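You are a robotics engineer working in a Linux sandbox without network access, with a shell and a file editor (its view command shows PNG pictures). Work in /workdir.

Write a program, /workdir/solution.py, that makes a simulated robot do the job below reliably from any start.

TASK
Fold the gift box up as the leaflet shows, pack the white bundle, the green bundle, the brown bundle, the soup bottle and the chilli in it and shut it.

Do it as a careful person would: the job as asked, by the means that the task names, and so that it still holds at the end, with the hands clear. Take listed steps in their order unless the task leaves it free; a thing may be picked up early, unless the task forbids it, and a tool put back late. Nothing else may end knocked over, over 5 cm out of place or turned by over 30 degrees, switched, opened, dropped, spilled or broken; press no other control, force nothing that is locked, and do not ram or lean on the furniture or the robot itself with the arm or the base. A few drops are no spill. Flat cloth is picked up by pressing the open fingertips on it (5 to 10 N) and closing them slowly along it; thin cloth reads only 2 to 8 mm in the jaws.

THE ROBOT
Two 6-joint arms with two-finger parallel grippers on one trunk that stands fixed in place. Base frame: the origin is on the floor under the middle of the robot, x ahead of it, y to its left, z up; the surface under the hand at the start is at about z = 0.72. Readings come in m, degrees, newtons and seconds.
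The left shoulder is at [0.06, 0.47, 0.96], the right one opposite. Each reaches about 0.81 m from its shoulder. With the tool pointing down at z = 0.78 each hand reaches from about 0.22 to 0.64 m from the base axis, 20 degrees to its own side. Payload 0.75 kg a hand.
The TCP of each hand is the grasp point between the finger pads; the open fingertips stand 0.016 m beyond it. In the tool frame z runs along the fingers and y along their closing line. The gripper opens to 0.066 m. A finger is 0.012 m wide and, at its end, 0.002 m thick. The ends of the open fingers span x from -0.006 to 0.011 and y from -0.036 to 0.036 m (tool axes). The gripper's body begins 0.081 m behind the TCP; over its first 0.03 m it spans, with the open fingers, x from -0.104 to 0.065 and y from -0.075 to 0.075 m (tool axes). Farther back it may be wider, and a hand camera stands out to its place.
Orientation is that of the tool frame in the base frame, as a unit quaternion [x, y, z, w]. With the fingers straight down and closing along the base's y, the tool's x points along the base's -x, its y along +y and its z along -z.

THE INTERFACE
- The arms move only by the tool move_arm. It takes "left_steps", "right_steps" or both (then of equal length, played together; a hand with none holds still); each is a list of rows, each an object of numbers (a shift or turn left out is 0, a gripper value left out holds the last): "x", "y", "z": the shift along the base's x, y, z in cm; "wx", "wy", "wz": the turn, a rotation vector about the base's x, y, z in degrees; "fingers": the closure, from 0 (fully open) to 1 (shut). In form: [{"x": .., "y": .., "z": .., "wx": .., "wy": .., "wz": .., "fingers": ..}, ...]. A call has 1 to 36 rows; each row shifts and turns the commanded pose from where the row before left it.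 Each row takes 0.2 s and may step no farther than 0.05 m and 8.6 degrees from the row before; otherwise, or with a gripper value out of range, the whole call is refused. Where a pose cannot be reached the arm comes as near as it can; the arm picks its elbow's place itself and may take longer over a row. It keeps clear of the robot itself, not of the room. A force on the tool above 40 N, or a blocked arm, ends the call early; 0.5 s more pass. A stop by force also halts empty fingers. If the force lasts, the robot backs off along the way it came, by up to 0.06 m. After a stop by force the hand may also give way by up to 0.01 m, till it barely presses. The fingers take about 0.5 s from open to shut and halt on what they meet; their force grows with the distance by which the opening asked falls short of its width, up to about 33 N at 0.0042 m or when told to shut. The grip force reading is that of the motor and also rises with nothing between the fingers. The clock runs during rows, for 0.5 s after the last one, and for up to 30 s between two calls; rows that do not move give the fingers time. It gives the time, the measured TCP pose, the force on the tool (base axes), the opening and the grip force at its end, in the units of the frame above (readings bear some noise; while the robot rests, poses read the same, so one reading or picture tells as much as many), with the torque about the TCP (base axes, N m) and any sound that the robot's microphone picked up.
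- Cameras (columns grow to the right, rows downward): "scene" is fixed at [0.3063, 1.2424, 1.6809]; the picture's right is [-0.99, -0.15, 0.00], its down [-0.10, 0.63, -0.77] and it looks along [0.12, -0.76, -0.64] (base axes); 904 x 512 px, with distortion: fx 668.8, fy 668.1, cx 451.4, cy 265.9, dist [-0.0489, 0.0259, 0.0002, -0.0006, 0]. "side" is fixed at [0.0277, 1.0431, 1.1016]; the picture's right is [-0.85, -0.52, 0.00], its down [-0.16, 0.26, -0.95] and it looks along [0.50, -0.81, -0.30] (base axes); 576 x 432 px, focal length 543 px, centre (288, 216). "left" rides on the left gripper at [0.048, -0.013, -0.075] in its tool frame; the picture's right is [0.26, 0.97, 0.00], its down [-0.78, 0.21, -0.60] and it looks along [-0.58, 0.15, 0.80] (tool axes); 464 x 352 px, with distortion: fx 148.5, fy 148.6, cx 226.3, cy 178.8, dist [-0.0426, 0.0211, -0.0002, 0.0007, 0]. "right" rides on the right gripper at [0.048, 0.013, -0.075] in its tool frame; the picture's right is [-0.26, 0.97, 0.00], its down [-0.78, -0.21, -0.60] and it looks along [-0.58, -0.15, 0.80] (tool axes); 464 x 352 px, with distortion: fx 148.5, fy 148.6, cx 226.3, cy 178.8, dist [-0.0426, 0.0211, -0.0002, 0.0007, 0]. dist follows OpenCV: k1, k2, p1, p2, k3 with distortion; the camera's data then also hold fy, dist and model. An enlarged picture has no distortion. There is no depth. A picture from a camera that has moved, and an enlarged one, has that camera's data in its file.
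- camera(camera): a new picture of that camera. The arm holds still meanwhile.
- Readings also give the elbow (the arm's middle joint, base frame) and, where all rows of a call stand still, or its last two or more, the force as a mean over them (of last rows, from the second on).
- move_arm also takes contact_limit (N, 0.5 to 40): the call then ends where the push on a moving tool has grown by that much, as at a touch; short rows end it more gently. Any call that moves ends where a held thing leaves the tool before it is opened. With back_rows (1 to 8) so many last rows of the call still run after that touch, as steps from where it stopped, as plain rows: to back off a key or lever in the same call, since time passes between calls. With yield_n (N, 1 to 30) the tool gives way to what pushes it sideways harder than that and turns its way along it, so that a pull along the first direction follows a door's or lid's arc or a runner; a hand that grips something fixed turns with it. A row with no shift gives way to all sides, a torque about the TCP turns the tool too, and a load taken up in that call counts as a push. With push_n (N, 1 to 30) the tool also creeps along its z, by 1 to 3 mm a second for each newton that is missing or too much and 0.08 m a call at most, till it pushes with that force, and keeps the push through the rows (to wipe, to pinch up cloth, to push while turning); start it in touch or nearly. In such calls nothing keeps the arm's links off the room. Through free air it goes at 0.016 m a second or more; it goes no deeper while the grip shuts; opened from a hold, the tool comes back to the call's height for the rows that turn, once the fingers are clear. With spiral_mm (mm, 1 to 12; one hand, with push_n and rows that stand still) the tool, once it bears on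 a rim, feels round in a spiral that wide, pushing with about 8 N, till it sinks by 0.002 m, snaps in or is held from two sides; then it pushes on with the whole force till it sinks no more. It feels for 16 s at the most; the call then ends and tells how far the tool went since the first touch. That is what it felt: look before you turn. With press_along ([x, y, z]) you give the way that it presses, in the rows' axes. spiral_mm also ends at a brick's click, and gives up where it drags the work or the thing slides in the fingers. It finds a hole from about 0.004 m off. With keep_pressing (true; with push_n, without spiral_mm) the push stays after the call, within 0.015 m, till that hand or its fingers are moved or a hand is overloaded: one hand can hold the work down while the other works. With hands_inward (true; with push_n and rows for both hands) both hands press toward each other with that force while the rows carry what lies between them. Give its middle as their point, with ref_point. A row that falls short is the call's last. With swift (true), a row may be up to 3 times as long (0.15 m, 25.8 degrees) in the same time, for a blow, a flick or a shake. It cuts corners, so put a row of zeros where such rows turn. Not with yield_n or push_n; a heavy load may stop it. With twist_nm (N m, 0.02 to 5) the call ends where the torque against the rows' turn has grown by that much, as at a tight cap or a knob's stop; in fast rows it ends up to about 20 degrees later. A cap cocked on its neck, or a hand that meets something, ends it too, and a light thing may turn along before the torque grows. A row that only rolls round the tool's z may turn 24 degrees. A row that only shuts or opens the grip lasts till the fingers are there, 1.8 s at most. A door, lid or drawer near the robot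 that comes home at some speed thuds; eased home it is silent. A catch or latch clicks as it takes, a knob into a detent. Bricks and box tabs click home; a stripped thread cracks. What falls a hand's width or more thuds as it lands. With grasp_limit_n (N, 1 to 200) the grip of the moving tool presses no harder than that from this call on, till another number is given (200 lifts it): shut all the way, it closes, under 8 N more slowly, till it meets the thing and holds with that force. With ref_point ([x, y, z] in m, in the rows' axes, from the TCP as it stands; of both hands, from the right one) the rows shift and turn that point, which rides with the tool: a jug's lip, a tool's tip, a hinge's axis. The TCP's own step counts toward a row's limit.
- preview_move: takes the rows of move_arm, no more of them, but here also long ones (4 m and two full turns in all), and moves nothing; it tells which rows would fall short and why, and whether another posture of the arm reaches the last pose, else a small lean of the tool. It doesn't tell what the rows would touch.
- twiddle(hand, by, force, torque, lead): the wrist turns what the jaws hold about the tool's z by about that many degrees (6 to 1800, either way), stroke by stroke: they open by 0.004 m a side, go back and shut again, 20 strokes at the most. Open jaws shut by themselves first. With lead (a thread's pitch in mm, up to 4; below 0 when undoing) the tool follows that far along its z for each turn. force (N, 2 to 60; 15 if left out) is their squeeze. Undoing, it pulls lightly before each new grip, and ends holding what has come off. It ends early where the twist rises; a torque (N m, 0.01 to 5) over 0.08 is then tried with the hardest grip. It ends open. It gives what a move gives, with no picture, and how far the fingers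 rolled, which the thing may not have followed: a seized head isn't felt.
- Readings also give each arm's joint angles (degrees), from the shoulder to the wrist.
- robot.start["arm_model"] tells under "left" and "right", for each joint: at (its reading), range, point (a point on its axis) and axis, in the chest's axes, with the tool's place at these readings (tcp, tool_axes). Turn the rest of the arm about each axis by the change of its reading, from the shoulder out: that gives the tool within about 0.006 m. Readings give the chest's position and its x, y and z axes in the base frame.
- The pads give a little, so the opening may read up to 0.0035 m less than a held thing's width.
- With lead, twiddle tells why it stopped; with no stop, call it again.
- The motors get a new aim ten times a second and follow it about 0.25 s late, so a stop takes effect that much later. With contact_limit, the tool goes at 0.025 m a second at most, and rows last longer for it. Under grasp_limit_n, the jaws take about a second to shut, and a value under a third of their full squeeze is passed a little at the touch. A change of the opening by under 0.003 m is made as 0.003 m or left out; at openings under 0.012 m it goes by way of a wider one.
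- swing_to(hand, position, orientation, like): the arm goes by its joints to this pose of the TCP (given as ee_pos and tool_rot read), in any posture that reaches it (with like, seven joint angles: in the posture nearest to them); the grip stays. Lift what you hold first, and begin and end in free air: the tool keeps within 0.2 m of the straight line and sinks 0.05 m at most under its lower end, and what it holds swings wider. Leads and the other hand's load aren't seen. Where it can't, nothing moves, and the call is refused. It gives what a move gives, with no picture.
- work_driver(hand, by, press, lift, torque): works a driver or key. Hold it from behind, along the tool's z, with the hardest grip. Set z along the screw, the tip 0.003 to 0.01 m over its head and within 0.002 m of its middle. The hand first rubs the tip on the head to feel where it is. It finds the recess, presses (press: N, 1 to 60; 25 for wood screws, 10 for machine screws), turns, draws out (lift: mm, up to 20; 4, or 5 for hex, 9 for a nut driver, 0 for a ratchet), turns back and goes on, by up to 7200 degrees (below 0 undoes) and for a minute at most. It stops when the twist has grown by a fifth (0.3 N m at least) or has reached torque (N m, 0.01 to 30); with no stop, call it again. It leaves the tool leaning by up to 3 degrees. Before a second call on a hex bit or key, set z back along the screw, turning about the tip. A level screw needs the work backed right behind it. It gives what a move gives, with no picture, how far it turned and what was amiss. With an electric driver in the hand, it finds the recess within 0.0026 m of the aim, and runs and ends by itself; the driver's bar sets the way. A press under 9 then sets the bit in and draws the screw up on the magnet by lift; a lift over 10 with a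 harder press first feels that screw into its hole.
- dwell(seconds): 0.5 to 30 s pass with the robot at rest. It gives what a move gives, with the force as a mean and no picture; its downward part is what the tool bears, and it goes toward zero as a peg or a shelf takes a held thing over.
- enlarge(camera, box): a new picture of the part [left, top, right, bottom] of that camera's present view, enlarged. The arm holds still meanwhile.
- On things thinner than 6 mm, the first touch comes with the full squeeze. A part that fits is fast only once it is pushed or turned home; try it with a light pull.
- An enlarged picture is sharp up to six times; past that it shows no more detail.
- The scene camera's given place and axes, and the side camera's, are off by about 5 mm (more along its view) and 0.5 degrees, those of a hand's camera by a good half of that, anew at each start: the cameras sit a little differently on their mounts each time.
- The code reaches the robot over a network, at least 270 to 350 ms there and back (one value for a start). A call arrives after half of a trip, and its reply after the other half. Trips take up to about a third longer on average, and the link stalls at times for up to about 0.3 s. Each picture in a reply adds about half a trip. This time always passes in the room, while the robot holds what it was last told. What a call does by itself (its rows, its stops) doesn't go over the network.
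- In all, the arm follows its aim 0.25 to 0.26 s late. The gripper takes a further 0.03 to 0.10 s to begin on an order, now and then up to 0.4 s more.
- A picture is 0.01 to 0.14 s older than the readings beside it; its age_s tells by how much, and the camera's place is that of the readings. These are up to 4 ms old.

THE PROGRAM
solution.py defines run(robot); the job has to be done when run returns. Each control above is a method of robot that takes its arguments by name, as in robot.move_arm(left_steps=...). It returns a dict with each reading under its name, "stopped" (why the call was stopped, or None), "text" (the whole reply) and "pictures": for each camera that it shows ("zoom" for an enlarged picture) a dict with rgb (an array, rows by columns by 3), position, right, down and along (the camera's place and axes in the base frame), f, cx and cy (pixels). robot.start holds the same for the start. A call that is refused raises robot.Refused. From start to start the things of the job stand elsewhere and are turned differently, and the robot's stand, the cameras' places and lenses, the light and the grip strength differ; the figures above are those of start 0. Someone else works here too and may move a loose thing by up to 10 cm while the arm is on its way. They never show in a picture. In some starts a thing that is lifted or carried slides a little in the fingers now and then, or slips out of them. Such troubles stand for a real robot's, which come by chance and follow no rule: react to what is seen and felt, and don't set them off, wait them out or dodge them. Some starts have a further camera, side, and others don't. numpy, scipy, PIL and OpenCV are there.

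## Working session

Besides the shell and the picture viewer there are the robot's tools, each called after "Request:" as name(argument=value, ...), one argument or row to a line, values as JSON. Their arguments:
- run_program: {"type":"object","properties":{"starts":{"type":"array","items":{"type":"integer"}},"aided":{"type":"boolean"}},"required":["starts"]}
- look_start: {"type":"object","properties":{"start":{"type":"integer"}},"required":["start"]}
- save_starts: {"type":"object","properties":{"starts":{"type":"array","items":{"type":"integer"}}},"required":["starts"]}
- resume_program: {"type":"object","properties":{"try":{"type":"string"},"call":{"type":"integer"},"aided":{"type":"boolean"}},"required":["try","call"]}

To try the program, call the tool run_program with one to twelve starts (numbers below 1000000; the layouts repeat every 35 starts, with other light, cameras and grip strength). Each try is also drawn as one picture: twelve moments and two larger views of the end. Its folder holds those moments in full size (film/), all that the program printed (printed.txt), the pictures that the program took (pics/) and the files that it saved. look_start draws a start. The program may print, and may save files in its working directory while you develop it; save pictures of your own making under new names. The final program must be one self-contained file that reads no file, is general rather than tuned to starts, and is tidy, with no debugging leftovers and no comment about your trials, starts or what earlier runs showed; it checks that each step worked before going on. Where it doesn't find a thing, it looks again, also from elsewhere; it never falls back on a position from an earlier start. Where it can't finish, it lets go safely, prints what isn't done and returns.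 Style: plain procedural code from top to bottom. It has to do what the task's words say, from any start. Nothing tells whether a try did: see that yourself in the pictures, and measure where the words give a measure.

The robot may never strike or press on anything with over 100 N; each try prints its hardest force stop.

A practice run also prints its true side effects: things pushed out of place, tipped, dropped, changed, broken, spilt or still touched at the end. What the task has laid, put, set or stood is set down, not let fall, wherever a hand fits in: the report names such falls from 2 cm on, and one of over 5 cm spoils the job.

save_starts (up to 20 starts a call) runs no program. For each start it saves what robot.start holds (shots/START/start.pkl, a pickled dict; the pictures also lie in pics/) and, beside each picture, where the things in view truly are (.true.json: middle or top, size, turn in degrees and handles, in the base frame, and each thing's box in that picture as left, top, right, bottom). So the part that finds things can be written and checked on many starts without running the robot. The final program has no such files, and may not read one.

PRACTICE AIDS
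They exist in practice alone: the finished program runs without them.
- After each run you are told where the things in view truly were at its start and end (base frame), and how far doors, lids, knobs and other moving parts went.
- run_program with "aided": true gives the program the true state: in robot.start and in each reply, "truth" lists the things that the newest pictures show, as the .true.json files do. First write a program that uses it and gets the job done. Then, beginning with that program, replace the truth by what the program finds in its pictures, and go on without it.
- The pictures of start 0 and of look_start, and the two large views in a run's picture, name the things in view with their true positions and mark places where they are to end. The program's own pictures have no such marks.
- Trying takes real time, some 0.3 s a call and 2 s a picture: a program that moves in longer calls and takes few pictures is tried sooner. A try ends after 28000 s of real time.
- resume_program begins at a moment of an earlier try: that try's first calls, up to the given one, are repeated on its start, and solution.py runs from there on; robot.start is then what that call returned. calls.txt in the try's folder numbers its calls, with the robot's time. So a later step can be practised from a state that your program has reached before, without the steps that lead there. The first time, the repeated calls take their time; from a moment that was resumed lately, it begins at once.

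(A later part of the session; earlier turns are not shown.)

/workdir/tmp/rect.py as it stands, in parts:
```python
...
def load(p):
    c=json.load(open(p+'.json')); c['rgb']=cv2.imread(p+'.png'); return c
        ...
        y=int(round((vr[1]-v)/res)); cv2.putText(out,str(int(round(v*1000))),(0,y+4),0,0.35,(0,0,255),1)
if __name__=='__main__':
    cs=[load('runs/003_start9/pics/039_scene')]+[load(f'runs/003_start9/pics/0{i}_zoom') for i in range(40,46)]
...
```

View /workdir/tmp/rect.png

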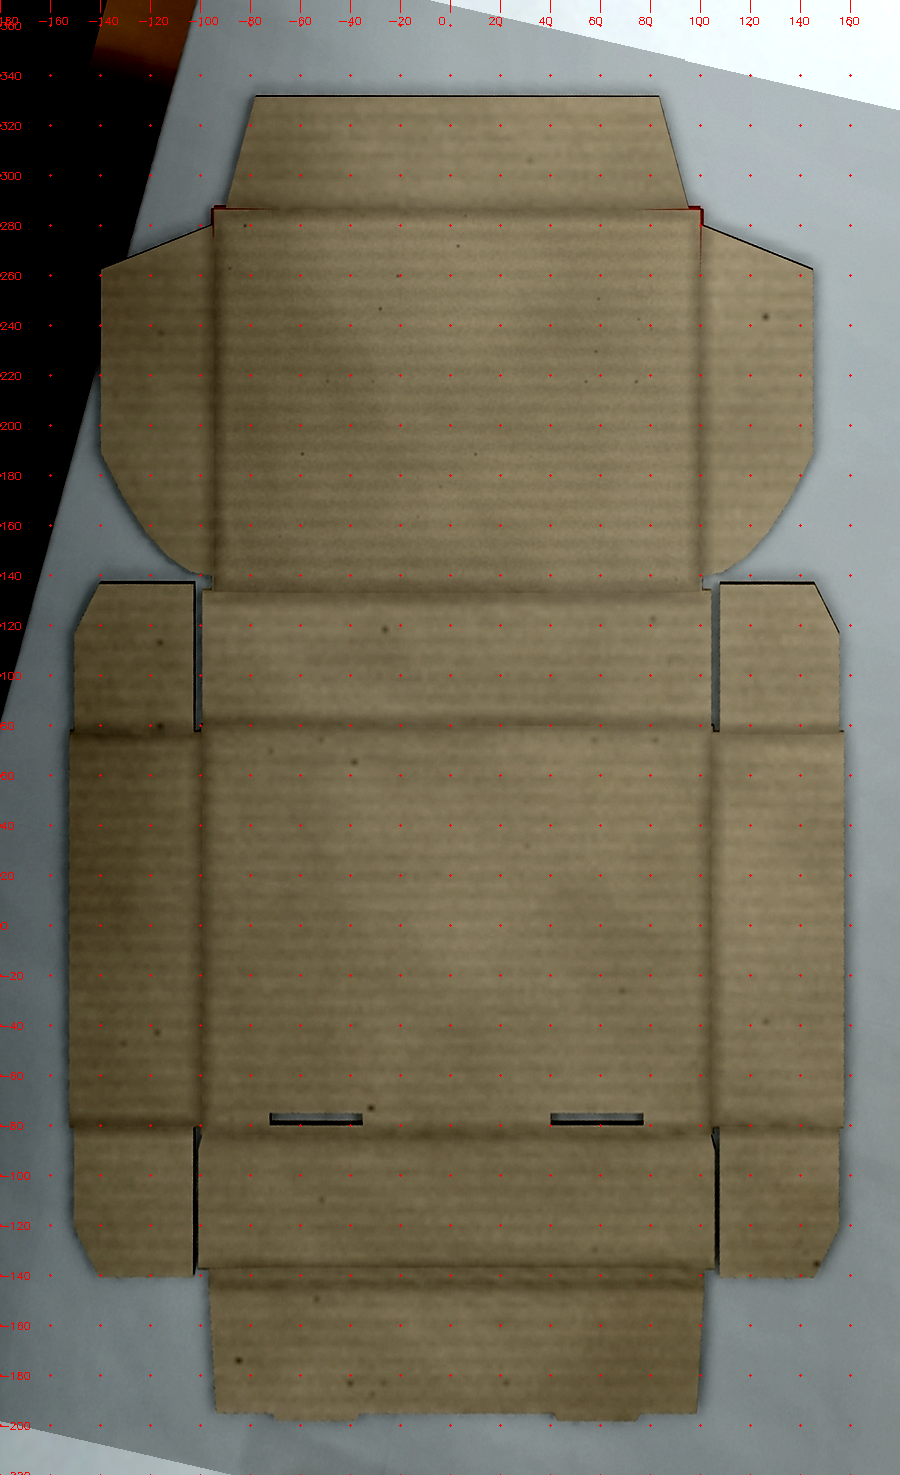

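```bash
mkdir -p /workdir/dev && cd /workdir/dev && cat > lib0.py <<'EOF'
import numpy as np, pickle, time, cv2
from scipy.spatial.transform import Rotation as Rot
S = {}
LOG = []
def unit(v):
    v=np.asarray(v,float); return v/np.linalg.norm(v)
def rz(d): return Rot.from_euler('z',d,degrees=True).as_matrix()
def rv(axis,d): return Rot.from_rotvec(unit(axis)*np.radians(d)).as_matrix()
DOWN=np.diag([-1.,1,-1])
def tool(heading,pitch=0,roll=0,side=0):
    """camera side faces heading; pitch swings the fingers toward heading"""
    return rz(heading)@rv([1,0,0],side)@rv([0,1,0],-pitch)@DOWN@rz(roll)
def note(r,tag=''):
    if 'left_ee_pos' in r: S['r']=r
    if 'truth' in r:
        S.setdefault('truth',{}).update({t['name']:t for t in r['truth']}); S['now']={t['name']:t for t in r['truth']}
    LOG.append(dict(tag=tag,r={k:v for k,v in S['r'].items() if k not in('pictures','text')},pics=r.get('pictures'),truth=r.get('truth'),aim=dict(S.get('aim',{}))))
    return r
def pose(h):
    r=S['r']; return np.array(r[h+'_ee_pos']),Rot.from_quat(r[h+'_tool_rot']).as_matrix()
def init(robot):
    S['robot']=robot; note(robot.start,'start'); S['aim']={h:pose(h) for h in('left','right')}
def rows(h,way,step=0.03,turn=7,fingers=None,n=None):
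    p,R=S['aim'][h]; out=[]
    for q,Q in way:
        q=np.asarray(q,float)
        w=Rot.from_matrix(Q@R.T).as_rotvec(degrees=True); d=q-p
        k=n or int(max(1,np.ceil(np.linalg.norm(d)/step),np.ceil(np.linalg.norm(w)/turn)))
        out+=[dict(zip(('x','y','z','wx','wy','wz'),map(float,np.r_[d*100/k,w/k]))) for _ in range(k)]
        p,R=q,Q
    if fingers is not None: out[0]['fingers']=fingers
    S['aim'][h]=(p,R)
    return out
def go(h,p,R=None,step=0.03,turn=7,fingers=None,tag='',**kw):
    return path(h,[(p,S['aim'][h][1] if R is None else R)],step,turn,fingers,tag,**kw)
def path(h,way,step=0.03,turn=7,fingers=None,tag='',**kw):
    rs=rows(h,way,step,turn,fingers)
    for i in range(0,len(rs),36):
        r=note(S['robot'].move_arm(**{h+'_steps':rs[i:i+36]},**kw),tag)
        if r['stopped']: break
    show(h,tag)
    return r
KNOWN=('t:','left_','right_','chest','left joints','right joints','truth')
def show(h,tag=''):
    r=S['r']; p,R=pose(h); q,Q=S['aim'][h]
    extra=[l[:200] for l in r['text'].split('\n') if not l.startswith(KNOWN)]
    print(len(LOG)-1,tag,h[0],'t',r['t'],'p',np.round(p*1000,1),'err',np.round((p-q)*1000,1),np.round(Rot.from_matrix(R@Q.T).as_rotvec(degrees=True),1),'F',r[h+'_contact_force'],'w',r[h+'_gripper_width'],r['stopped'] or '',extra or '')
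def cam(c,tag=''): return note(S['robot'].camera(camera=c),tag+':'+c)['pictures'][c]
def proj(c,P):
    d=np.asarray(P)-np.array(c['position']); x=d@np.array(c['right']); y=d@np.array(c['down']); z=d@np.array(c['along'])
    x=x/z;y=y/z
    if 'dist' in c:
        k1,k2,p1,p2,k3=c['dist']; r=x*x+y*y; g=1+k1*r+k2*r*r+k3*r**3
        x,y=x*g+2*p1*x*y+p2*(r+2*x*x), y*g+p1*(r+2*y*y)+2*p2*x*y
    return np.stack([c['f']*x+c['cx'],c.get('fy',c['f'])*y+c['cy']],-1)
def zoom(c,P,radius,tag=''):
    cams=S.setdefault('cams',dict(S['robot'].start['pictures']))
    if c not in cams: cams[c]=cam(c)
    k=cams[c]; q=proj(k,P); r=k['f']*radius/np.linalg.norm(np.array(P)-k['position']); H,W=k['rgb'].shape[:2]
    box=[max(0,q[0]-r*W/H),max(0,q[1]-r),min(W,q[0]+r*W/H),min(H,q[1]+r)]
    return note(S['robot'].enlarge(camera=c,box=[int(b) for b in box]),tag+':'+c)['pictures']['zoom']
def angles():
    n=S['now']; b=n.get('gift box',{})
    print('    box',b.get('centre'),b.get('yaw'),b.get('tilt'),{k[9:]:round(t['now']) for k,t in sorted(n.items()) if 'now' in t})
def save(): pickle.dump(LOG,open('log.pkl','wb'))
np.set_printoptions(suppress=True,linewidth=200)
def run(robot):
    init(robot)
    try: main(robot)
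    finally: save()
EOF
cat > e1.py <<'EOF'
def main(robot):
    go('left',[0.36,0.12,0.85],DOWN); cam('left')
    zoom('side',[0.36,0.12,0.92],0.12)
    go('left',[0.36,0.12,0.85],tool(-90)); cam('left')
    zoom('side',[0.36,0.12,0.92],0.12)
    go('left',[0.36,0.12,0.85],tool(-90),fingers=1); cam('left')
    zoom('side',[0.36,0.12,0.92],0.12)
    for hd,pt,ro,p in [(-45,0,0,[.36,.15,.80]),(-45,30,0,[.40,.10,.80]),(-45,50,0,[.42,.05,.78]),(-90,30,0,[.38,.15,.80]),(0,30,0,[.33,.15,.80]),(45,0,0,[.38,.15,.82]),(90,0,0,[.40,.2,.82]),(0,0,0,[.42,.28,.82]),(-45,0,0,[.36,.15,.80])]:
        go('left',p,tool(hd,pt,ro)); cam('left')
    p=np.array([.36,.15,.80])
    for ax in range(3):
        for d in [1,1,1,-1,-1,-1]:
            p[ax]+=d*0.002; go('left',p.copy(),tag='small')
    cam('left')
    go('left',[.36,.15,.76]); cam('left')
    go('left',[.36,.15,.71],step=0.003,contact_limit=4); cam('left')
    S['aim']['left']=pose('left')
    go('left',pose('left')[0]); 
    for k in range(4):
        go('left',S['aim']['left'][0]+[0,0,-0.002]); cam('left')
    go('left',[.3,.35,.9])
    for hd,pt,ro,p in [(0,0,0,[.35,0,.85]),(45,0,0,[.36,0,.80]),(45,30,0,[.40,.05,.80]),(45,50,0,[.42,.1,.78]),(90,30,0,[.38,.05,.80]),(0,30,0,[.33,.05,.80]),(-45,0,0,[.35,0,.82]),(120,20,0,[.38,0,.82]),(45,0,0,[.36,0,.80])]:
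        go('right',p,tool(hd,pt,ro)); cam('right')
EOF
cat lib0.py e1.py > ../solution.py
```

```text
(no output)
```

Request:
run_program(
  starts=[9],
  aided=true,
)

```text
start 9: the program ran to its end; ended at 104 s after 78 calls; force stops 0; side effects: none; picture: runs/004_start9/film.png
truly, at the start (base frame, m): gift box middle [0.399, 0.111, 0.721], turned 15.0 degrees; white bundle middle [0.467, -0.145, 0.73], turned -7.0 degrees; gift box inside top [0.398, 0.113, 0.723], turned 15.0 degrees; green bundle middle [0.341, -0.219, 0.73], turned -3.0 degrees; brown bundle middle [0.313, -0.306, 0.73], turned 2.0 degrees; soup bottle middle [0.552, -0.236, 0.732], turned 88.0 degrees; chilli middle [0.517, -0.355, 0.733], turned 4.0 degrees; gift box left front ear middle [0.303, -0.026, 0.721], turned to -0.0 degrees (shut 90.0, open 0.0); gift box left side middle [0.275, 0.078, 0.721], turned to 0.0 degrees (shut 90.0, open 0.0); gift box front wall middle [0.427, 0.007, 0.721], turned to -0.0 degrees (shut 90.0, open 0.0); gift box wall top middle [0.435, -0.022, 0.721], turned to -0.0 degrees (shut 90.0, open 0.0); gift box inner wall middle [0.442, -0.05, 0.721], turned to -0.0 degrees (shut 90.0, open 0.0); gift box left back ear middle [0.247, 0.182, 0.721], turned to 0.0 degrees (shut 90.0, open 0.0); gift box back wall middle [0.37, 0.216, 0.721], turned to -0.0 degrees (shut 90.0, open 0.0); gift box right front ear middle [0.55, 0.041, 0.721], turned to -0.0 degrees (shut 90.0, open 0.0); gift box right side middle [0.522, 0.145, 0.721], turned to 0.0 degrees (shut 90.0, open 0.0)
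truly, at the end (base frame, m): gift box middle [0.392, 0.116, 0.721], turned 15.0 degrees; white bundle middle [0.467, -0.145, 0.73], turned -7.0 degrees; gift box inside top [0.392, 0.118, 0.723], turned 15.0 degrees; green bundle middle [0.341, -0.219, 0.73], turned -3.0 degrees; brown bundle middle [0.313, -0.306, 0.73], turned 2.0 degrees; soup bottle middle [0.552, -0.236, 0.732], turned 88.0 degrees; chilli middle [0.517, -0.355, 0.733], turned 4.0 degrees; gift box front wall middle [0.42, 0.011, 0.722], turned to 0.0 degrees (shut 90.0, open 0.0); gift box wall top middle [0.428, -0.018, 0.722], turned to 0.0 degrees (shut 90.0, open 0.0); gift box left front ear middle [0.296, -0.021, 0.722], turned to 0.0 degrees (shut 90.0, open 0.0); gift box inner wall middle [0.435, -0.046, 0.722], turned to 0.0 degrees (shut 90.0, open 0.0); gift box left side middle [0.269, 0.083, 0.722], turned to 0.0 degrees (shut 90.0, open 0.0); gift box lid middle [0.339, 0.32, 0.722], turned to -0.0 degrees (shut 90.0, open 0.0); gift box lid flap middle [0.313, 0.415, 0.721], turned to 0.0 degrees (shut 90.0, open 0.0); gift box right front ear middle [0.544, 0.045, 0.722], turned to 0.0 degrees (shut 90.0, open 0.0); gift box left lid wing middle [0.224, 0.293, 0.722], turned to 0.0 degrees (shut 90.0, open 0.0)
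truly, parts that move: gift box left front ear turns from 90 (shut) to 0 (open) degrees: -0 at the start, -0 to -0 on the way, 0 at the end; gift box left side turns from 90 (shut) to 0 (open) degrees: 0 at the start, 0 to 0 on the way, 0 at the end; gift box front wall turns from 90 (shut) to 0 (open) degrees: -0 at the start, -0 to -0 on the way, 0 at the end; gift box wall top turns from 90 (shut) to 0 (open) degrees: -0 at the start, -0 to -0 on the way, 0 at the end; gift box inner wall turns from 90 (shut) to 0 (open) degrees: -0 at the start, -0 to -0 on the way, 0 at the end; gift box left back ear turns from 90 (shut) to 0 (open) degrees: 0 at the start, 0 to 0 on the way, 0 at the end; gift box back wall turns from 90 (shut) to 0 (open) degrees: -0 at the start, -0 to -0 on the way, 0 at the end; gift box right front ear turns from 90 (shut) to 0 (open) degrees: -0 at the start, -0 to -0 on the way, 0 at the end
1.8 p [430.2  89.  786.7] err [ 70.2 -61.  -19.3] [-23.   16.2 -36.7] F [0.2, 0.3, -1.1] w 0.0  
43 small l t 52.9 p [430.6  88.9 786.6] err [ 70.6 -61.1 -17.4] [-23.   16.  -36.8] F [2.5, -1.7, -1.6] w 0.0  
44 small l t 54.0 p [430.7  88.7 786.7] err [ 70.7 -61.3 -15.3] [-23.1  15.9 -36.7] F [-0.7, -0.7, -0.3] w 0.0  
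45 small l t 55.1 p [431.7  88.3 786.4] err [ 71.7 -61.7 -13.6] [-23.1  15.7 -36.7] F [1.3, -0.7, -0.9] w 0.0  
47  l t 57.0 p [434.6  86.9 756.4] err [ 74.6 -63.1  -3.6] [-23.2  14.4 -36.9] F [-0.8, -0.1, 0.2] w 0.0  
49  l t 60.0 p [433.1  87.7 738.9] err [ 73.1 -62.3  28.9] [-23.3  14.6 -36.6] F [0.2, 0.2, 0.1] w 0.0 stopped in row 8 (left hand): the force on the tool changed by as much as was asked; the commanded pose now lies on the row's line, as far along as the tool got ["stopped in row 8 (left hand): the force on the tool changed by as much as was asked; the commanded pose now lies on the row's line, as far along as the tool got"]
51  l t 61.6 p [433.1  87.7 738.9] err [0. 0. 0.] [-0.   0.2 -0. ] F [1.0, 0.1, -0.3] w 0.0  
52  l t 62.7 p [433.1  87.7 738.9] err [0. 0. 2.] [ 0.1  0.1 -0. ] F [-0.9, 0.3, 1.3] w 0.0  
54  l t 64.3 p [433.3  87.6 738.9] err [ 0.2 -0.1  4. ] [0. 0. 0.] F [-1.6, 1.3, 2.0] w 0.0  
56  l t 66.1 p [433.5  87.4 738.9] err [ 0.4 -0.3  6. ] [ 0.  -0.   0.1] F [-2.2, 2.9, 3.3] w 0.0  
58  l t 67.8 p [434.2  87.1 738.9] err [ 1.1 -0.6  8. ] [-0.1 -0.1  0.2] F [-0.8, 0.6, 4.3] w 0.0  
60  l t 71.9 p [302.7 344.3 907. ] err [ 2.7 -5.7  7. ] [-0.5  0.2 -0.2] F [2.1, -0.6, -0.3] w 0.0  
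61  r t 75.5 p [349.6  -4.8 845.9] err [-0.4 -4.8 -4.1] [-0.9 -0.1  0. ] F [-2.5, -4.1, 0.6] w 0.0661  
63  r t 78.4 p [356.   -1.5 798. ] err [-4.  -1.5 -2. ] [ 0.1  0.4 -0.1] F [-1.7, -2.1, 0.6] w 0.0661  
65  r t 80.9 p [399.9  41.7 780.1] err [ -0.1  -8.3 -19.9] [-1.5  1.2 -0.1] F [2.4, 4.2, -2.0] w 0.0661  
67  r t 83.1 p [422.1  92.5 772.7] err [ 2.1 -7.5 -7.3] [-0.5  0.3 -0.3] F [-0.2, -2.0, 2.2] w 0.0661  
69  r t 86.2 p [371.9  43.9 778.8] err [ -8.1  -6.1 -21.2] [-1.4  2.2  0.3] F [-0.4, -0.5, -2.3] w 0.0661  
71  r t 90.3 p [331.5  43.6 794.7] err [ 1.5 -6.4 -5.3] [-0.7 -0.3  0.5] F [-1.6, -4.1, 1.0] w 0.0661  
73  r t 93.4 p [347.1  -6.  801.7] err [ -2.9  -6.  -18.3] [-3.1  0.2  0.4] F [-0.2, -0.3, -2.1] w 0.0661  
75  r t 99.7 p [377.   -1.8 815.2] err [-3.  -1.8 -4.8] [-0.8  1.5  0.2] F [-3.9, -3.9, 0.4] w 0.0661  
77  r t 103.8 p [362.   -5.9 795.4] err [ 2.  -5.9 -4.6] [-0.1  0.3  0. ] F [-2.9, -4.4, 0.9] w 0.0661
```

```bash
cd /workdir; cat runs/004_start9/printed.txt | cut -c1-260
```

```text
1  l t 2.4 p [356.7 121.6 857.5] err [-3.3  1.6  7.5] [-0.7 -0.2  0.1] F [-0.2, -1.0, 0.7] w 0.0661  
4  l t 7.0 p [354.  123.5 854.4] err [-6.   3.5  4.4] [ 0.4  2.  -0. ] F [-2.1, 3.5, 0.4] w 0.0661  
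7  l t 9.7 p [354.9 123.2 854.5] err [-5.1  3.2  4.5] [ 0.2  2.  -0.2] F [-1.7, 1.8, 0.8] w 0.0  
10  l t 13.3 p [356.6 150.6 808.4] err [-3.4  0.6  8.4] [-1.   0.7 -0.5] F [-0.1, 0.5, -0.2] w 0.0  
12  l t 15.8 p [398.2 106.6 800. ] err [-1.8  6.6  0. ] [ 0.1  1.6 -0.5] F [1.9, -1.5, -1.7] w 0.0  
14  l t 17.7 p [408.4  86.  797.7] err [-11.6  36.   17.7] [ 8.2  9.8 -0.3] F [-1.3, 1.6, 2.5] w 0.0  ["left hand out of reach, approached as far as the arm can: row 2 (row 2: the arm can't take that pose from this posture; short by 0.016 m and 5.0 degrees)"]
16  l t 19.3 p [408.1  86.1 797.3] err [ 28.1 -63.9  -2.7] [-7.2 -2.  44.4] F [0.6, -0.7, 0.1] w 0.0  ["left hand out of reach, approached as far as the arm can: row 1 (row 1: the arm can't take that pose from this posture; short by 0.012 m and 5.0 degrees)"]
18  l t 21.1 p [408.   87.1 797. ] err [ 78.  -62.9  -3. ] [ -3.6  -6.3 -45.2] F [0.5, -0.8, 0.3] w 0.0  ["left hand out of reach, approached as far as the arm can: row 1 (row 1: the arm can't take that pose from this posture; short by 0.004 m and 6.0 degrees)
20  l t 24.4 p [449.6  85.5 814.2] err [ 69.6 -64.5  -5.8] [-12.9 -22.6 -37.9] F [-2.8, 1.8, 0.7] w 0.0  
22  l t 27.3 p [473.8 138.2 814.4] err [ 73.8 -61.8  -5.6] [  7.7 -25.3 -37.5] F [-2.2, 3.6, 0.8] w 0.0  
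24  l t 31.5 p [489.7 212.6 815.9] err [ 69.7 -67.4  -4.1] [-26.2  -6.  -36.7] F [-3.1, 1.2, 1.0] w 0.0  
26  l t 34.5 p [431.2  86.2 793.9] err [ 71.2 -63.8  -6.1] [-23.2  15.  -36.5] F [-4.0, 2.7, 0.5] w 0.0  
28 small l t 36.2 p [432.4  85.  793.5] err [ 70.4 -65.   -6.5] [-23.4  15.  -36.8] F [-3.9, 3.1, 1.6] w 0.0  
29 small l t 37.3 p [433.3  84.2 793.9] err [ 69.3 -65.8  -6.1] [-23.5  15.1 -37. ] F [-3.6, 2.2, 0.7] w 0.0  
30 small l t 38.4 p [434.5  83.3 794.2] err [ 68.5 -66.7  -5.8] [-23.3  15.1 -37.2] F [-4.2, 3.0, 2.1] w 0.0  
31 small l t 39.5 p [434.6  83.2 794.1] err [ 70.6 -66.8  -5.9] [-23.3  15.1 -37.2] F [-2.3, 0.5, 0.3] w 0.0  
32 small l t 40.7 p [433.5  84.3 790.9] err [ 71.5 -65.7  -9.1] [-23.3  15.1 -37. ] F [1.7, -1.8, 0.2] w 0.0  
33 small l t 41.8 p [432.2  85.6 788.5] err [ 72.2 -64.4 -11.5] [-23.2  15.4 -36.8] F [2.9, -1.1, -1.8] w 0.0  
34 small l t 42.9 p [430.6  86.8 786.3] err [ 70.6 -65.2 -13.7] [-23.1  15.6 -36.9] F [3.2, -3.0, -0.8] w 0.0  
35 small l t 44.0 p [428.2  88.5 783.3] err [ 68.2 -65.5 -16.7] [-22.9  16.  -37. ] F [4.2, -3.6, -1.2] w 0.0  
36 small l t 45.0 p [428.1  90.  782. ] err [ 68.1 -66.  -18. ] [-22.9  16.1 -37. ] F [4.7, -3.0, -1.9] w 0.0  
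37 small l t 46.2 p [428.8  90.5 782.2] err [ 68.8 -63.5 -17.8] [-22.9  16.  -36.8] F [0.8, -0.9, -1.7] w 0.0  
38 small l t 47.3 p [429.2  90.  783.1] err [ 69.2 -62.  -16.9] [-22.9  16.  -37. ] F [-1.2, 0.7, -0.5] w 0.0  
39 small l t 48.4 p [430.   89.6 784. ] err [ 70.  -60.4 -16. ] [-23.   15.9 -36.8] F [-1.6, 0.1, -0.7] w 0.0  
40 small l t 49.6 p [430.   89.5 784.8] err [ 70.  -60.5 -17.2] [-23.   16.  -36.8] F [-0.8, 0.6, -1.2] w 0.0  
41 small l t 50.7 p [429.8  89.2 785.3] err [ 69.8 -60.8 -18.7] [-22.9  16.1 -36.7] F [-0.8, -0.3, -1.0] w 0.0  
42 small l t 51.8 p [430.2  89.  786.7] err [ 70.2 -61.  -19.3] [-23.   16.2 -36.7] F [0.2, 0.3, -1.1] w 0.0  
43 small l t 52.9 p [430.6  88.9 786.6] err [ 70.6 -61.1 -17.4] [-23.   16.  -36.8] F [2.5, -1.7, -1.6] w 0.0  
44 small l t 54.0 p [430.7  88.7 786.7] err [ 70.7 -61.3 -15.3] [-23.1  15.9 -36.7] F [-0.7, -0.7, -0.3] w 0.0  
45 small l t 55.1 p [431.7  88.3 786.4] err [ 71.7 -61.7 -13.6] [-23.1  15.7 -36.7] F [1.3, -0.7, -0.9] w 0.0  
47  l t 57.0 p [434.6  86.9 756.4] err [ 74.6 -63.1  -3.6] [-23.2  14.4 -36.9] F [-0.8, -0.1, 0.2] w 0.0  
49  l t 60.0 p [433.1  87.7 738.9] err [ 73.1 -62.3  28.9] [-23.3  14.6 -36.6] F [0.2, 0.2, 0.1] w 0.0 stopped in row 8 (left hand): the force on the tool changed by as much as was asked; the commanded pose now lies on the row's line, as far along as the tool 
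51  l t 61.6 p [433.1  87.7 738.9] err [0. 0. 0.] [-0.   0.2 -0. ] F [1.0, 0.1, -0.3] w 0.0  
52  l t 62.7 p [433.1  87.7 738.9] err [0. 0. 2.] [ 0.1  0.1 -0. ] F [-0.9, 0.3, 1.3] w 0.0  
54  l t 64.3 p [433.3  87.6 738.9] err [ 0.2 -0.1  4. ] [0. 0. 0.] F [-1.6, 1.3, 2.0] w 0.0  
56  l t 66.1 p [433.5  87.4 738.9] err [ 0.4 -0.3  6. ] [ 0.  -0.   0.1] F [-2.2, 2.9, 3.3] w 0.0  
58  l t 67.8 p [434.2  87.1 738.9] err [ 1.1 -0.6  8. ] [-0.1 -0.1  0.2] F [-0.8, 0.6, 4.3] w 0.0  
60  l t 71.9 p [302.7 344.3 907. ] err [ 2.7 -5.7  7. ] [-0.5  0.2 -0.2] F [2.1, -0.6, -0.3] w 0.0  
61  r t 75.5 p [349.6  -4.8 845.9] err [-0.4 -4.8 -4.1] [-0.9 -0.1  0. ] F [-2.5, -4.1, 0.6] w 0.0661  
63  r t 78.4 p [356.   -1.5 798. ] err [-4.  -1.5 -2. ] [ 0.1  0.4 -0.1] F [-1.7, -2.1, 0.6] w 0.0661  
65  r t 80.9 p [399.9  41.7 780.1] err [ -0.1  -8.3 -19.9] [-1.5  1.2 -0.1] F [2.4, 4.2, -2.0] w 0.0661  
67  r t 83.1 p [422.1  92.5 772.7] err [ 2.1 -7.5 -7.3] [-0.5  0.3 -0.3] F [-0.2, -2.0, 2.2] w 0.0661  
69  r t 86.2 p [371.9  43.9 778.8] err [ -8.1  -6.1 -21.2] [-1.4  2.2  0.3] F [-0.4, -0.5, -2.3] w 0.0661  
71  r t 90.3 p [331.5  43.6 794.7] err [ 1.5 -6.4 -5.3] [-0.7 -0.3  0.5] F [-1.6, -4.1, 1.0] w 0.0661  
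73  r t 93.4 p [347.1  -6.  801.7] err [ -2.9  -6.  -18.3] [-3.1  0.2  0.4] F [-0.2, -0.3, -2.1] w 0.0661  
75  r t 99.7 p [377.   -1.8 815.2] err [-3.  -1.8 -4.8] [-0.8  1.5  0.2] F [-3.9, -3.9, 0.4] w 0.0661  
77  r t 103.8 p [362.   -5.9 795.4] err [ 2.  -5.9 -4.6] [-0.1  0.3  0. ] F [-2.9, -4.4, 0.9] w 0.0661  
```

```bash
cd /workdir; cat > dev/mont.py <<'EOF'
import sys,glob,cv2,numpy as np
def mont(ims,cols,out,w=None,labels=None):
    w=w or ims[0].shape[1]; h=max(int(round(im.shape[0]*w/im.shape[1])) for im in ims)
    rows=(len(ims)+cols-1)//cols; W=np.zeros((rows*h,cols*w,3),np.uint8)
    for i,im in enumerate(ims):
        hh=int(round(im.shape[0]*w/im.shape[1])); im=cv2.resize(im,(w,hh),interpolation=cv2.INTER_AREA if w<im.shape[1] else cv2.INTER_CUBIC)
        if labels: cv2.putText(im,labels[i],(3,13),0,0.45,(0,0,0),3); cv2.putText(im,labels[i],(3,13),0,0.45,(0,255,255),1)
        W[(i//cols)*h:(i//cols)*h+hh,(i%cols)*w:(i%cols+1)*w]=im
    cv2.imwrite(out,W)
if __name__=='__main__':
    cols=int(sys.argv[1]); w=int(sys.argv[2]); fs=sys.argv[3:]
    g=1.0
    if fs[0].startswith('g='): g=float(fs[0][2:]); fs=fs[1:]
    mont([(255*(cv2.imread(f)/255.)**g).astype(np.uint8) for f in fs],cols,'/workdir/tmp/m.png',w,[f.split('/')[-1][:-4] for f in fs])
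EOF
python3 dev/mont.py 3 576 g=0.6 runs/004_start9/pics/00{3,6,9}_zoom.png runs/004_start9/pics/0{02,08,48}_left.png
```

```text
[ WARN:0@0.033] global loadsave.cpp:275 findDecoder imread_('runs/004_start9/pics/006_zoom.png'): can't open/read file: check file path/integrity
Traceback (most recent call last):
  File "/workdir/dev/mont.py", line 14, in <module>
    mont([(255*(cv2.imread(f)/255.)**g).astype(np.uint8) for f in fs],cols,'/workdir/tmp/m.png',w,[f.split('/')[-1][:-4] for f in fs])
                ~~~~~~~~~~~~~^~~~~
TypeError: unsupported operand type(s) for /: 'NoneType' and 'float'
```

View /workdir/tmp/m.png

```text
The path /workdir/tmp/m.png does not exist. Please provide a valid path.
```

```bash
cd /workdir; ls runs/004_start9/pics/*.png | xargs -n1 basename | tr '\n' ' '; head -12 runs/004_start9/calls.txt; L=(runs/004_start9/pics/*_left.png); python3 dev/mont.py 3 576 g=0.6 runs/004_start9/pics/*_zoom.png ${L[1]} ${L[3]} ${L[15]}
```

```text
000_left.png 000_right.png 000_scene.png 000_side.png 002_left.png 003_zoom.png 006_left.png 007_zoom.png 009_left.png 010_zoom.png 013_left.png 015_left.png 017_left.png 020_left.png 022_left.png 025_left.png 027_left.png 030_left.png 032_left.png 055_left.png 057_left.png 060_left.png 063_left.png 065_left.png 068_left.png 070_left.png 074_right.png 077_right.png 079_right.png 081_right.png 084_right.png 087_right.png 089_right.png 092_right.png 094_right.png 1 2.4 s move_arm
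2 2.8 s camera
3 3.3 s enlarge
4 7.0 s move_arm
5 7.3 s camera
6 7.9 s enlarge
7 9.7 s move_arm
8 10.1 s camera
9 10.7 s enlarge
10 13.3 s move_arm
11 13.7 s camera
12 15.8 s move_arm
```

View /workdir/tmp/m.png

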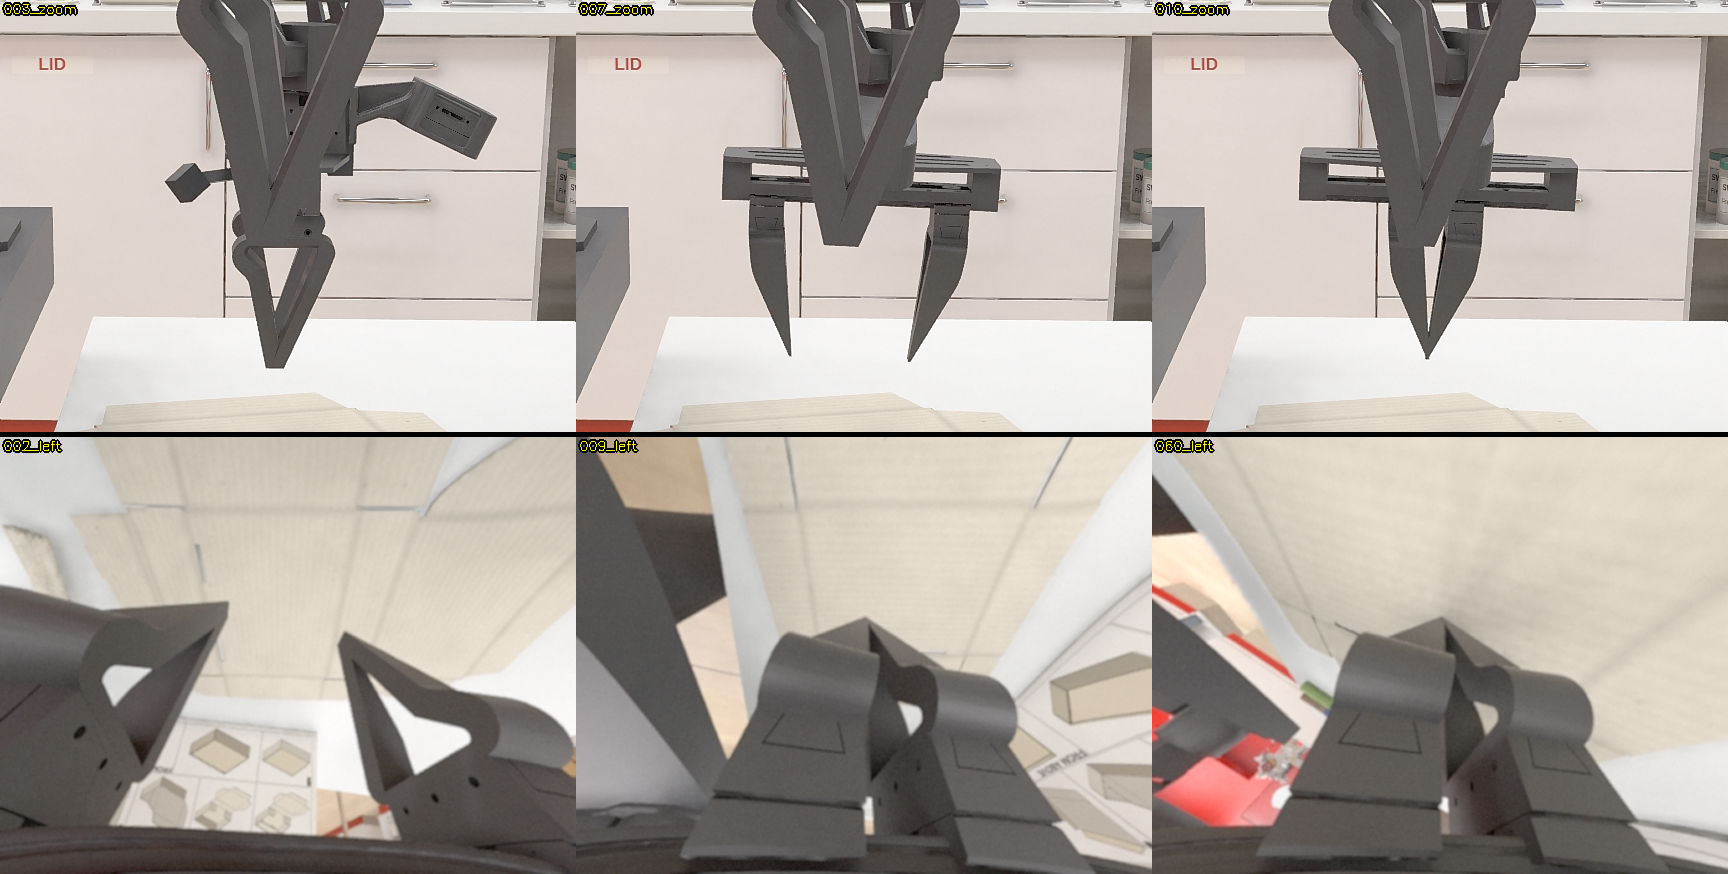

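```bash
cd /workdir/dev && cat > kin.py <<'EOF'
SIGN={'left':-1,'right':1}
UPPER,FORE,HAND,BEND=0.30585,0.3,0.1997,np.radians(11.227)
FLANGE=np.array([[0,0,1.],[0,1,0],[-1,0,0]])
def Rx(a): c,s=np.cos(a),np.sin(a); return np.array([[1,0,0],[0,c,-s],[0,s,c]])
def Ry(a): c,s=np.cos(a),np.sin(a); return np.array([[c,0,s],[0,1,0],[-s,0,c]])
def Rz(a): c,s=np.cos(a),np.sin(a); return np.array([[c,-s,0],[s,c,0],[0,0,1]])
def fk(h,q,jac=False):
    s=SIGN[h]; sh=np.array([0.06,-0.47*s,0.96])
    R1=Rz(s*q[0]); el=sh+R1@Ry(q[1]+BEND)@[0,0,UPPER]
    R3=R1@Ry(q[1]+q[2]-np.pi/2); wr=el+R3[:,0]*FORE
    R4=R3@Rx(s*q[3]); R=R4@Ry(q[4])@Rx(s*q[5])@FLANGE; p=wr+HAND*R[:,2]
    if not jac: return p,R
    ax=np.array([[0,0,s],R1[:,1],R1[:,1],s*R3[:,0],R4[:,1],s*R[:,2]]); at=np.array([sh,sh,el,wr,wr,wr])
    return p,R,np.r_[np.cross(ax,p-at).T,ax.T]
LIM=np.radians([[-175,175],[-104,70],[2,178],[-175,175],[-105,126],[-175,175]])
def ik(h,p,R,flip=False):
    s=SIGN[h]; w=np.asarray(p)-HAND*R[:,2]-[0.06,-0.47*s,0.96]
    q1=np.arctan2(w[1],w[0]); r=np.hypot(w[0],w[1]); d=np.linalg.norm(w)
    c=(d*d-UPPER**2-FORE**2)/(2*UPPER*FORE)
    if abs(c)>1: return None
    e=np.arccos(c); q2=np.arctan2(r,w[2])-np.arctan2(FORE*np.sin(e),UPPER+FORE*c)-BEND; q3=e+BEND
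    M=(Rz(q1)@Ry(q2+q3-np.pi/2)).T@R@FLANGE.T
    k=-1 if flip else 1
    q5=k*np.arccos(np.clip(M[0,0],-1,1)); q4=np.arctan2(k*M[1,0],-k*M[2,0]); q6=np.arctan2(k*M[0,1],k*M[0,2])
    return np.array([s*q1,q2,q3,s*q4,q5,s*q6])
def joints(h,r=None): return np.radians(np.delete((r or S['r'])[h+'_joint angles'],2))
EOF
cat > /workdir/tmp/t.py <<'EOF'
exec(open('/workdir/dev/lib0.py').read()); exec(open('/workdir/dev/kin.py').read())
L=pickle.load(open('/workdir/runs/004_start9/log.pkl','rb'))
for i in [0,1,4,12,14,22,24,60,67,69,75]:
    r=L[i]['r']; h='left' if i<=60 else 'right'
    q=joints(h,r); p,R=fk(h,q); P=np.array(r[h+'_ee_pos']);Q=Rot.from_quat(r[h+'_tool_rot']).as_matrix()
    print(np.round((p-P)*1000,1),np.round(Rot.from_matrix(R@Q.T).as_rotvec(degrees=True),2),np.round(np.degrees(ik(h,P,Q)-q),2),np.degrees(q).round(0),r['chest position'],r['chest axes'][0])
EOF
python3 /workdir/tmp/t.py
cat > e2.py <<'EOF'
def main(robot):
    rng=np.random.default_rng(1)
    c={'left':np.array([.38,.2,.86]),'right':np.array([.38,-.13,.86])}
    for h in ('right','left'):
        R=tool(45*SIGN[h],10)
        r=note(robot.swing_to(hand=h,position=list(c[h]),orientation=list(Rot.from_matrix(R).as_quat())),'swing'); S['aim'][h]=(c[h],R); show(h,'swing')
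    for k in range(14):
        tg={}
        for h in c:
            while True:
                p=c[h]+rng.uniform(-1,1,3)*[.07,.06,.05]; R=tool(45*SIGN[h],rng.uniform(-10,25),rng.uniform(-40,40),rng.uniform(-25,25))
                q=ik(h,p,R)
                if q is not None and q[2]>.6 and q[4]>.5: break
            tg[h]=(p,R)
        a={h+'_steps':rows(h,[tg[h]],n=14) for h in c}
        note(robot.move_arm(**a),'big'); [show(h,'big') for h in c]
        if k%2==0: cam('left')
        for j in range(2):
            d={h:rng.normal(0,1,6)*[.012,.012,.012,.03,.03,.03] for h in c}
            for m in range(3):
                a={h+'_steps':rows(h,[fk(h,ik(h,*S['aim'][h])+d[h]*.7)],n=2)+[{'x':0}]*(3 if m==2 else 0) for h in c}
                r=note(robot.move_arm(**a),'small')
                if 'reach' in r['text']: print(r['text'])
EOF
cat lib0.py kin.py e2.py > ../solution.py
```

```text
[-0.   0.  -0.2] [ 0.1   0.06 -0.07] [ 0.   -0.11  0.16 -0.01 -0.17  0.07] [ 63.  35.  41.   0. 105.  63.] [-0.0001, -0.0, 0.9599] [1.0, -0.0004, 0.0]
[ 0.   0.3 -0. ] [ 0.    0.1  -0.02] [ 0.06 -0.01  0.01 -0.09 -0.07  0.13] [49. 27. 91.  0. 61. 49.] [-0.0001, -0.0, 0.9599] [1.0, 0.0, 0.0]
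[ 0.2 -0.3  0.4] [-0.09  0.03 -0.11] [ 0.03 -0.01  0.11 -0.09 -0.06  0.18] [ 49.  29.  90.   2.  64. -42.] [-0.0001, -0.0, 0.9599] [1.0, 0.0, 0.0]
[-0.1  0.   0.1] [ 0.02  0.   -0.08] [-0.    0.03 -0.01 -0.09 -0.03  0.16] [ 47.  29. 108.   1.  14.   1.] [-0.0001, -0.0, 0.9599] [1.0, 0.0, 0.0]
[-0.1 -0.3  0.2] [ 0.   -0.06 -0.12] [-0.02  0.01  0.   -0.37  0.03  0.48] [ 48.  31. 109. -16.   3.  19.] [-0.0001, -0.0, 0.9599] [1.0, 0.0, 0.0]
[-0.2 -0.3 -0. ] [ 0.05  0.07 -0.07] [-0.03 -0.03  0.08 -0.12 -0.09  0.17] [ 45.  35.  91. -29.  38. 118.] [-0.0001, -0.0, 0.9599] [1.0, 0.0, 0.0]
[ 0.1  0.2 -0.2] [-0.07  0.02  0.05] [ 0.06 -0.02 -0.03 -0.11  0.03  0.09] [ 21.  36.  89.  33.  52. -36.] [-0.0001, -0.0, 0.9599] [1.0, 0.0, 0.0]
[-0.3 -0.   0. ] [ 0.15  0.04 -0.12] [-0.11 -0.    0.03  0.15 -0.07 -0.1 ] [ 12.   3. 122.  22.  74. -80.] [-0.0001, -0.0, 0.9599] [1.0, 0.0, 0.0]
[-0.2  0.1 -0.3] [-0.06  0.    0.  ] [-0.03 -0.04  0.04 -0.13 -0.05  0.15] [ 61.  56.  71. -67.  13.  77.] [-0.0001, -0.0, 0.9599] [1.0, 0.0, 0.0]
[0.1 0.2 0.4] [-0.02 -0.08  0.05] [-0.03  0.02  0.07  0.12 -0.05 -0.06] [ 53.  50.  71.  29.  41. -56.] [-0.0001, -0.0, 0.9599] [1.0, 0.0, 0.0]
[-0.6 -0.1 -0.4] [-0.07 -0.01  0.04] [-0.06  0.02 -0.1   0.05  0.05 -0.02] [ 49.  49.  63.  22.  65. -79.] [-0.0001, -0.0, 0.9599] [1.0, 0.0, 0.0]
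```

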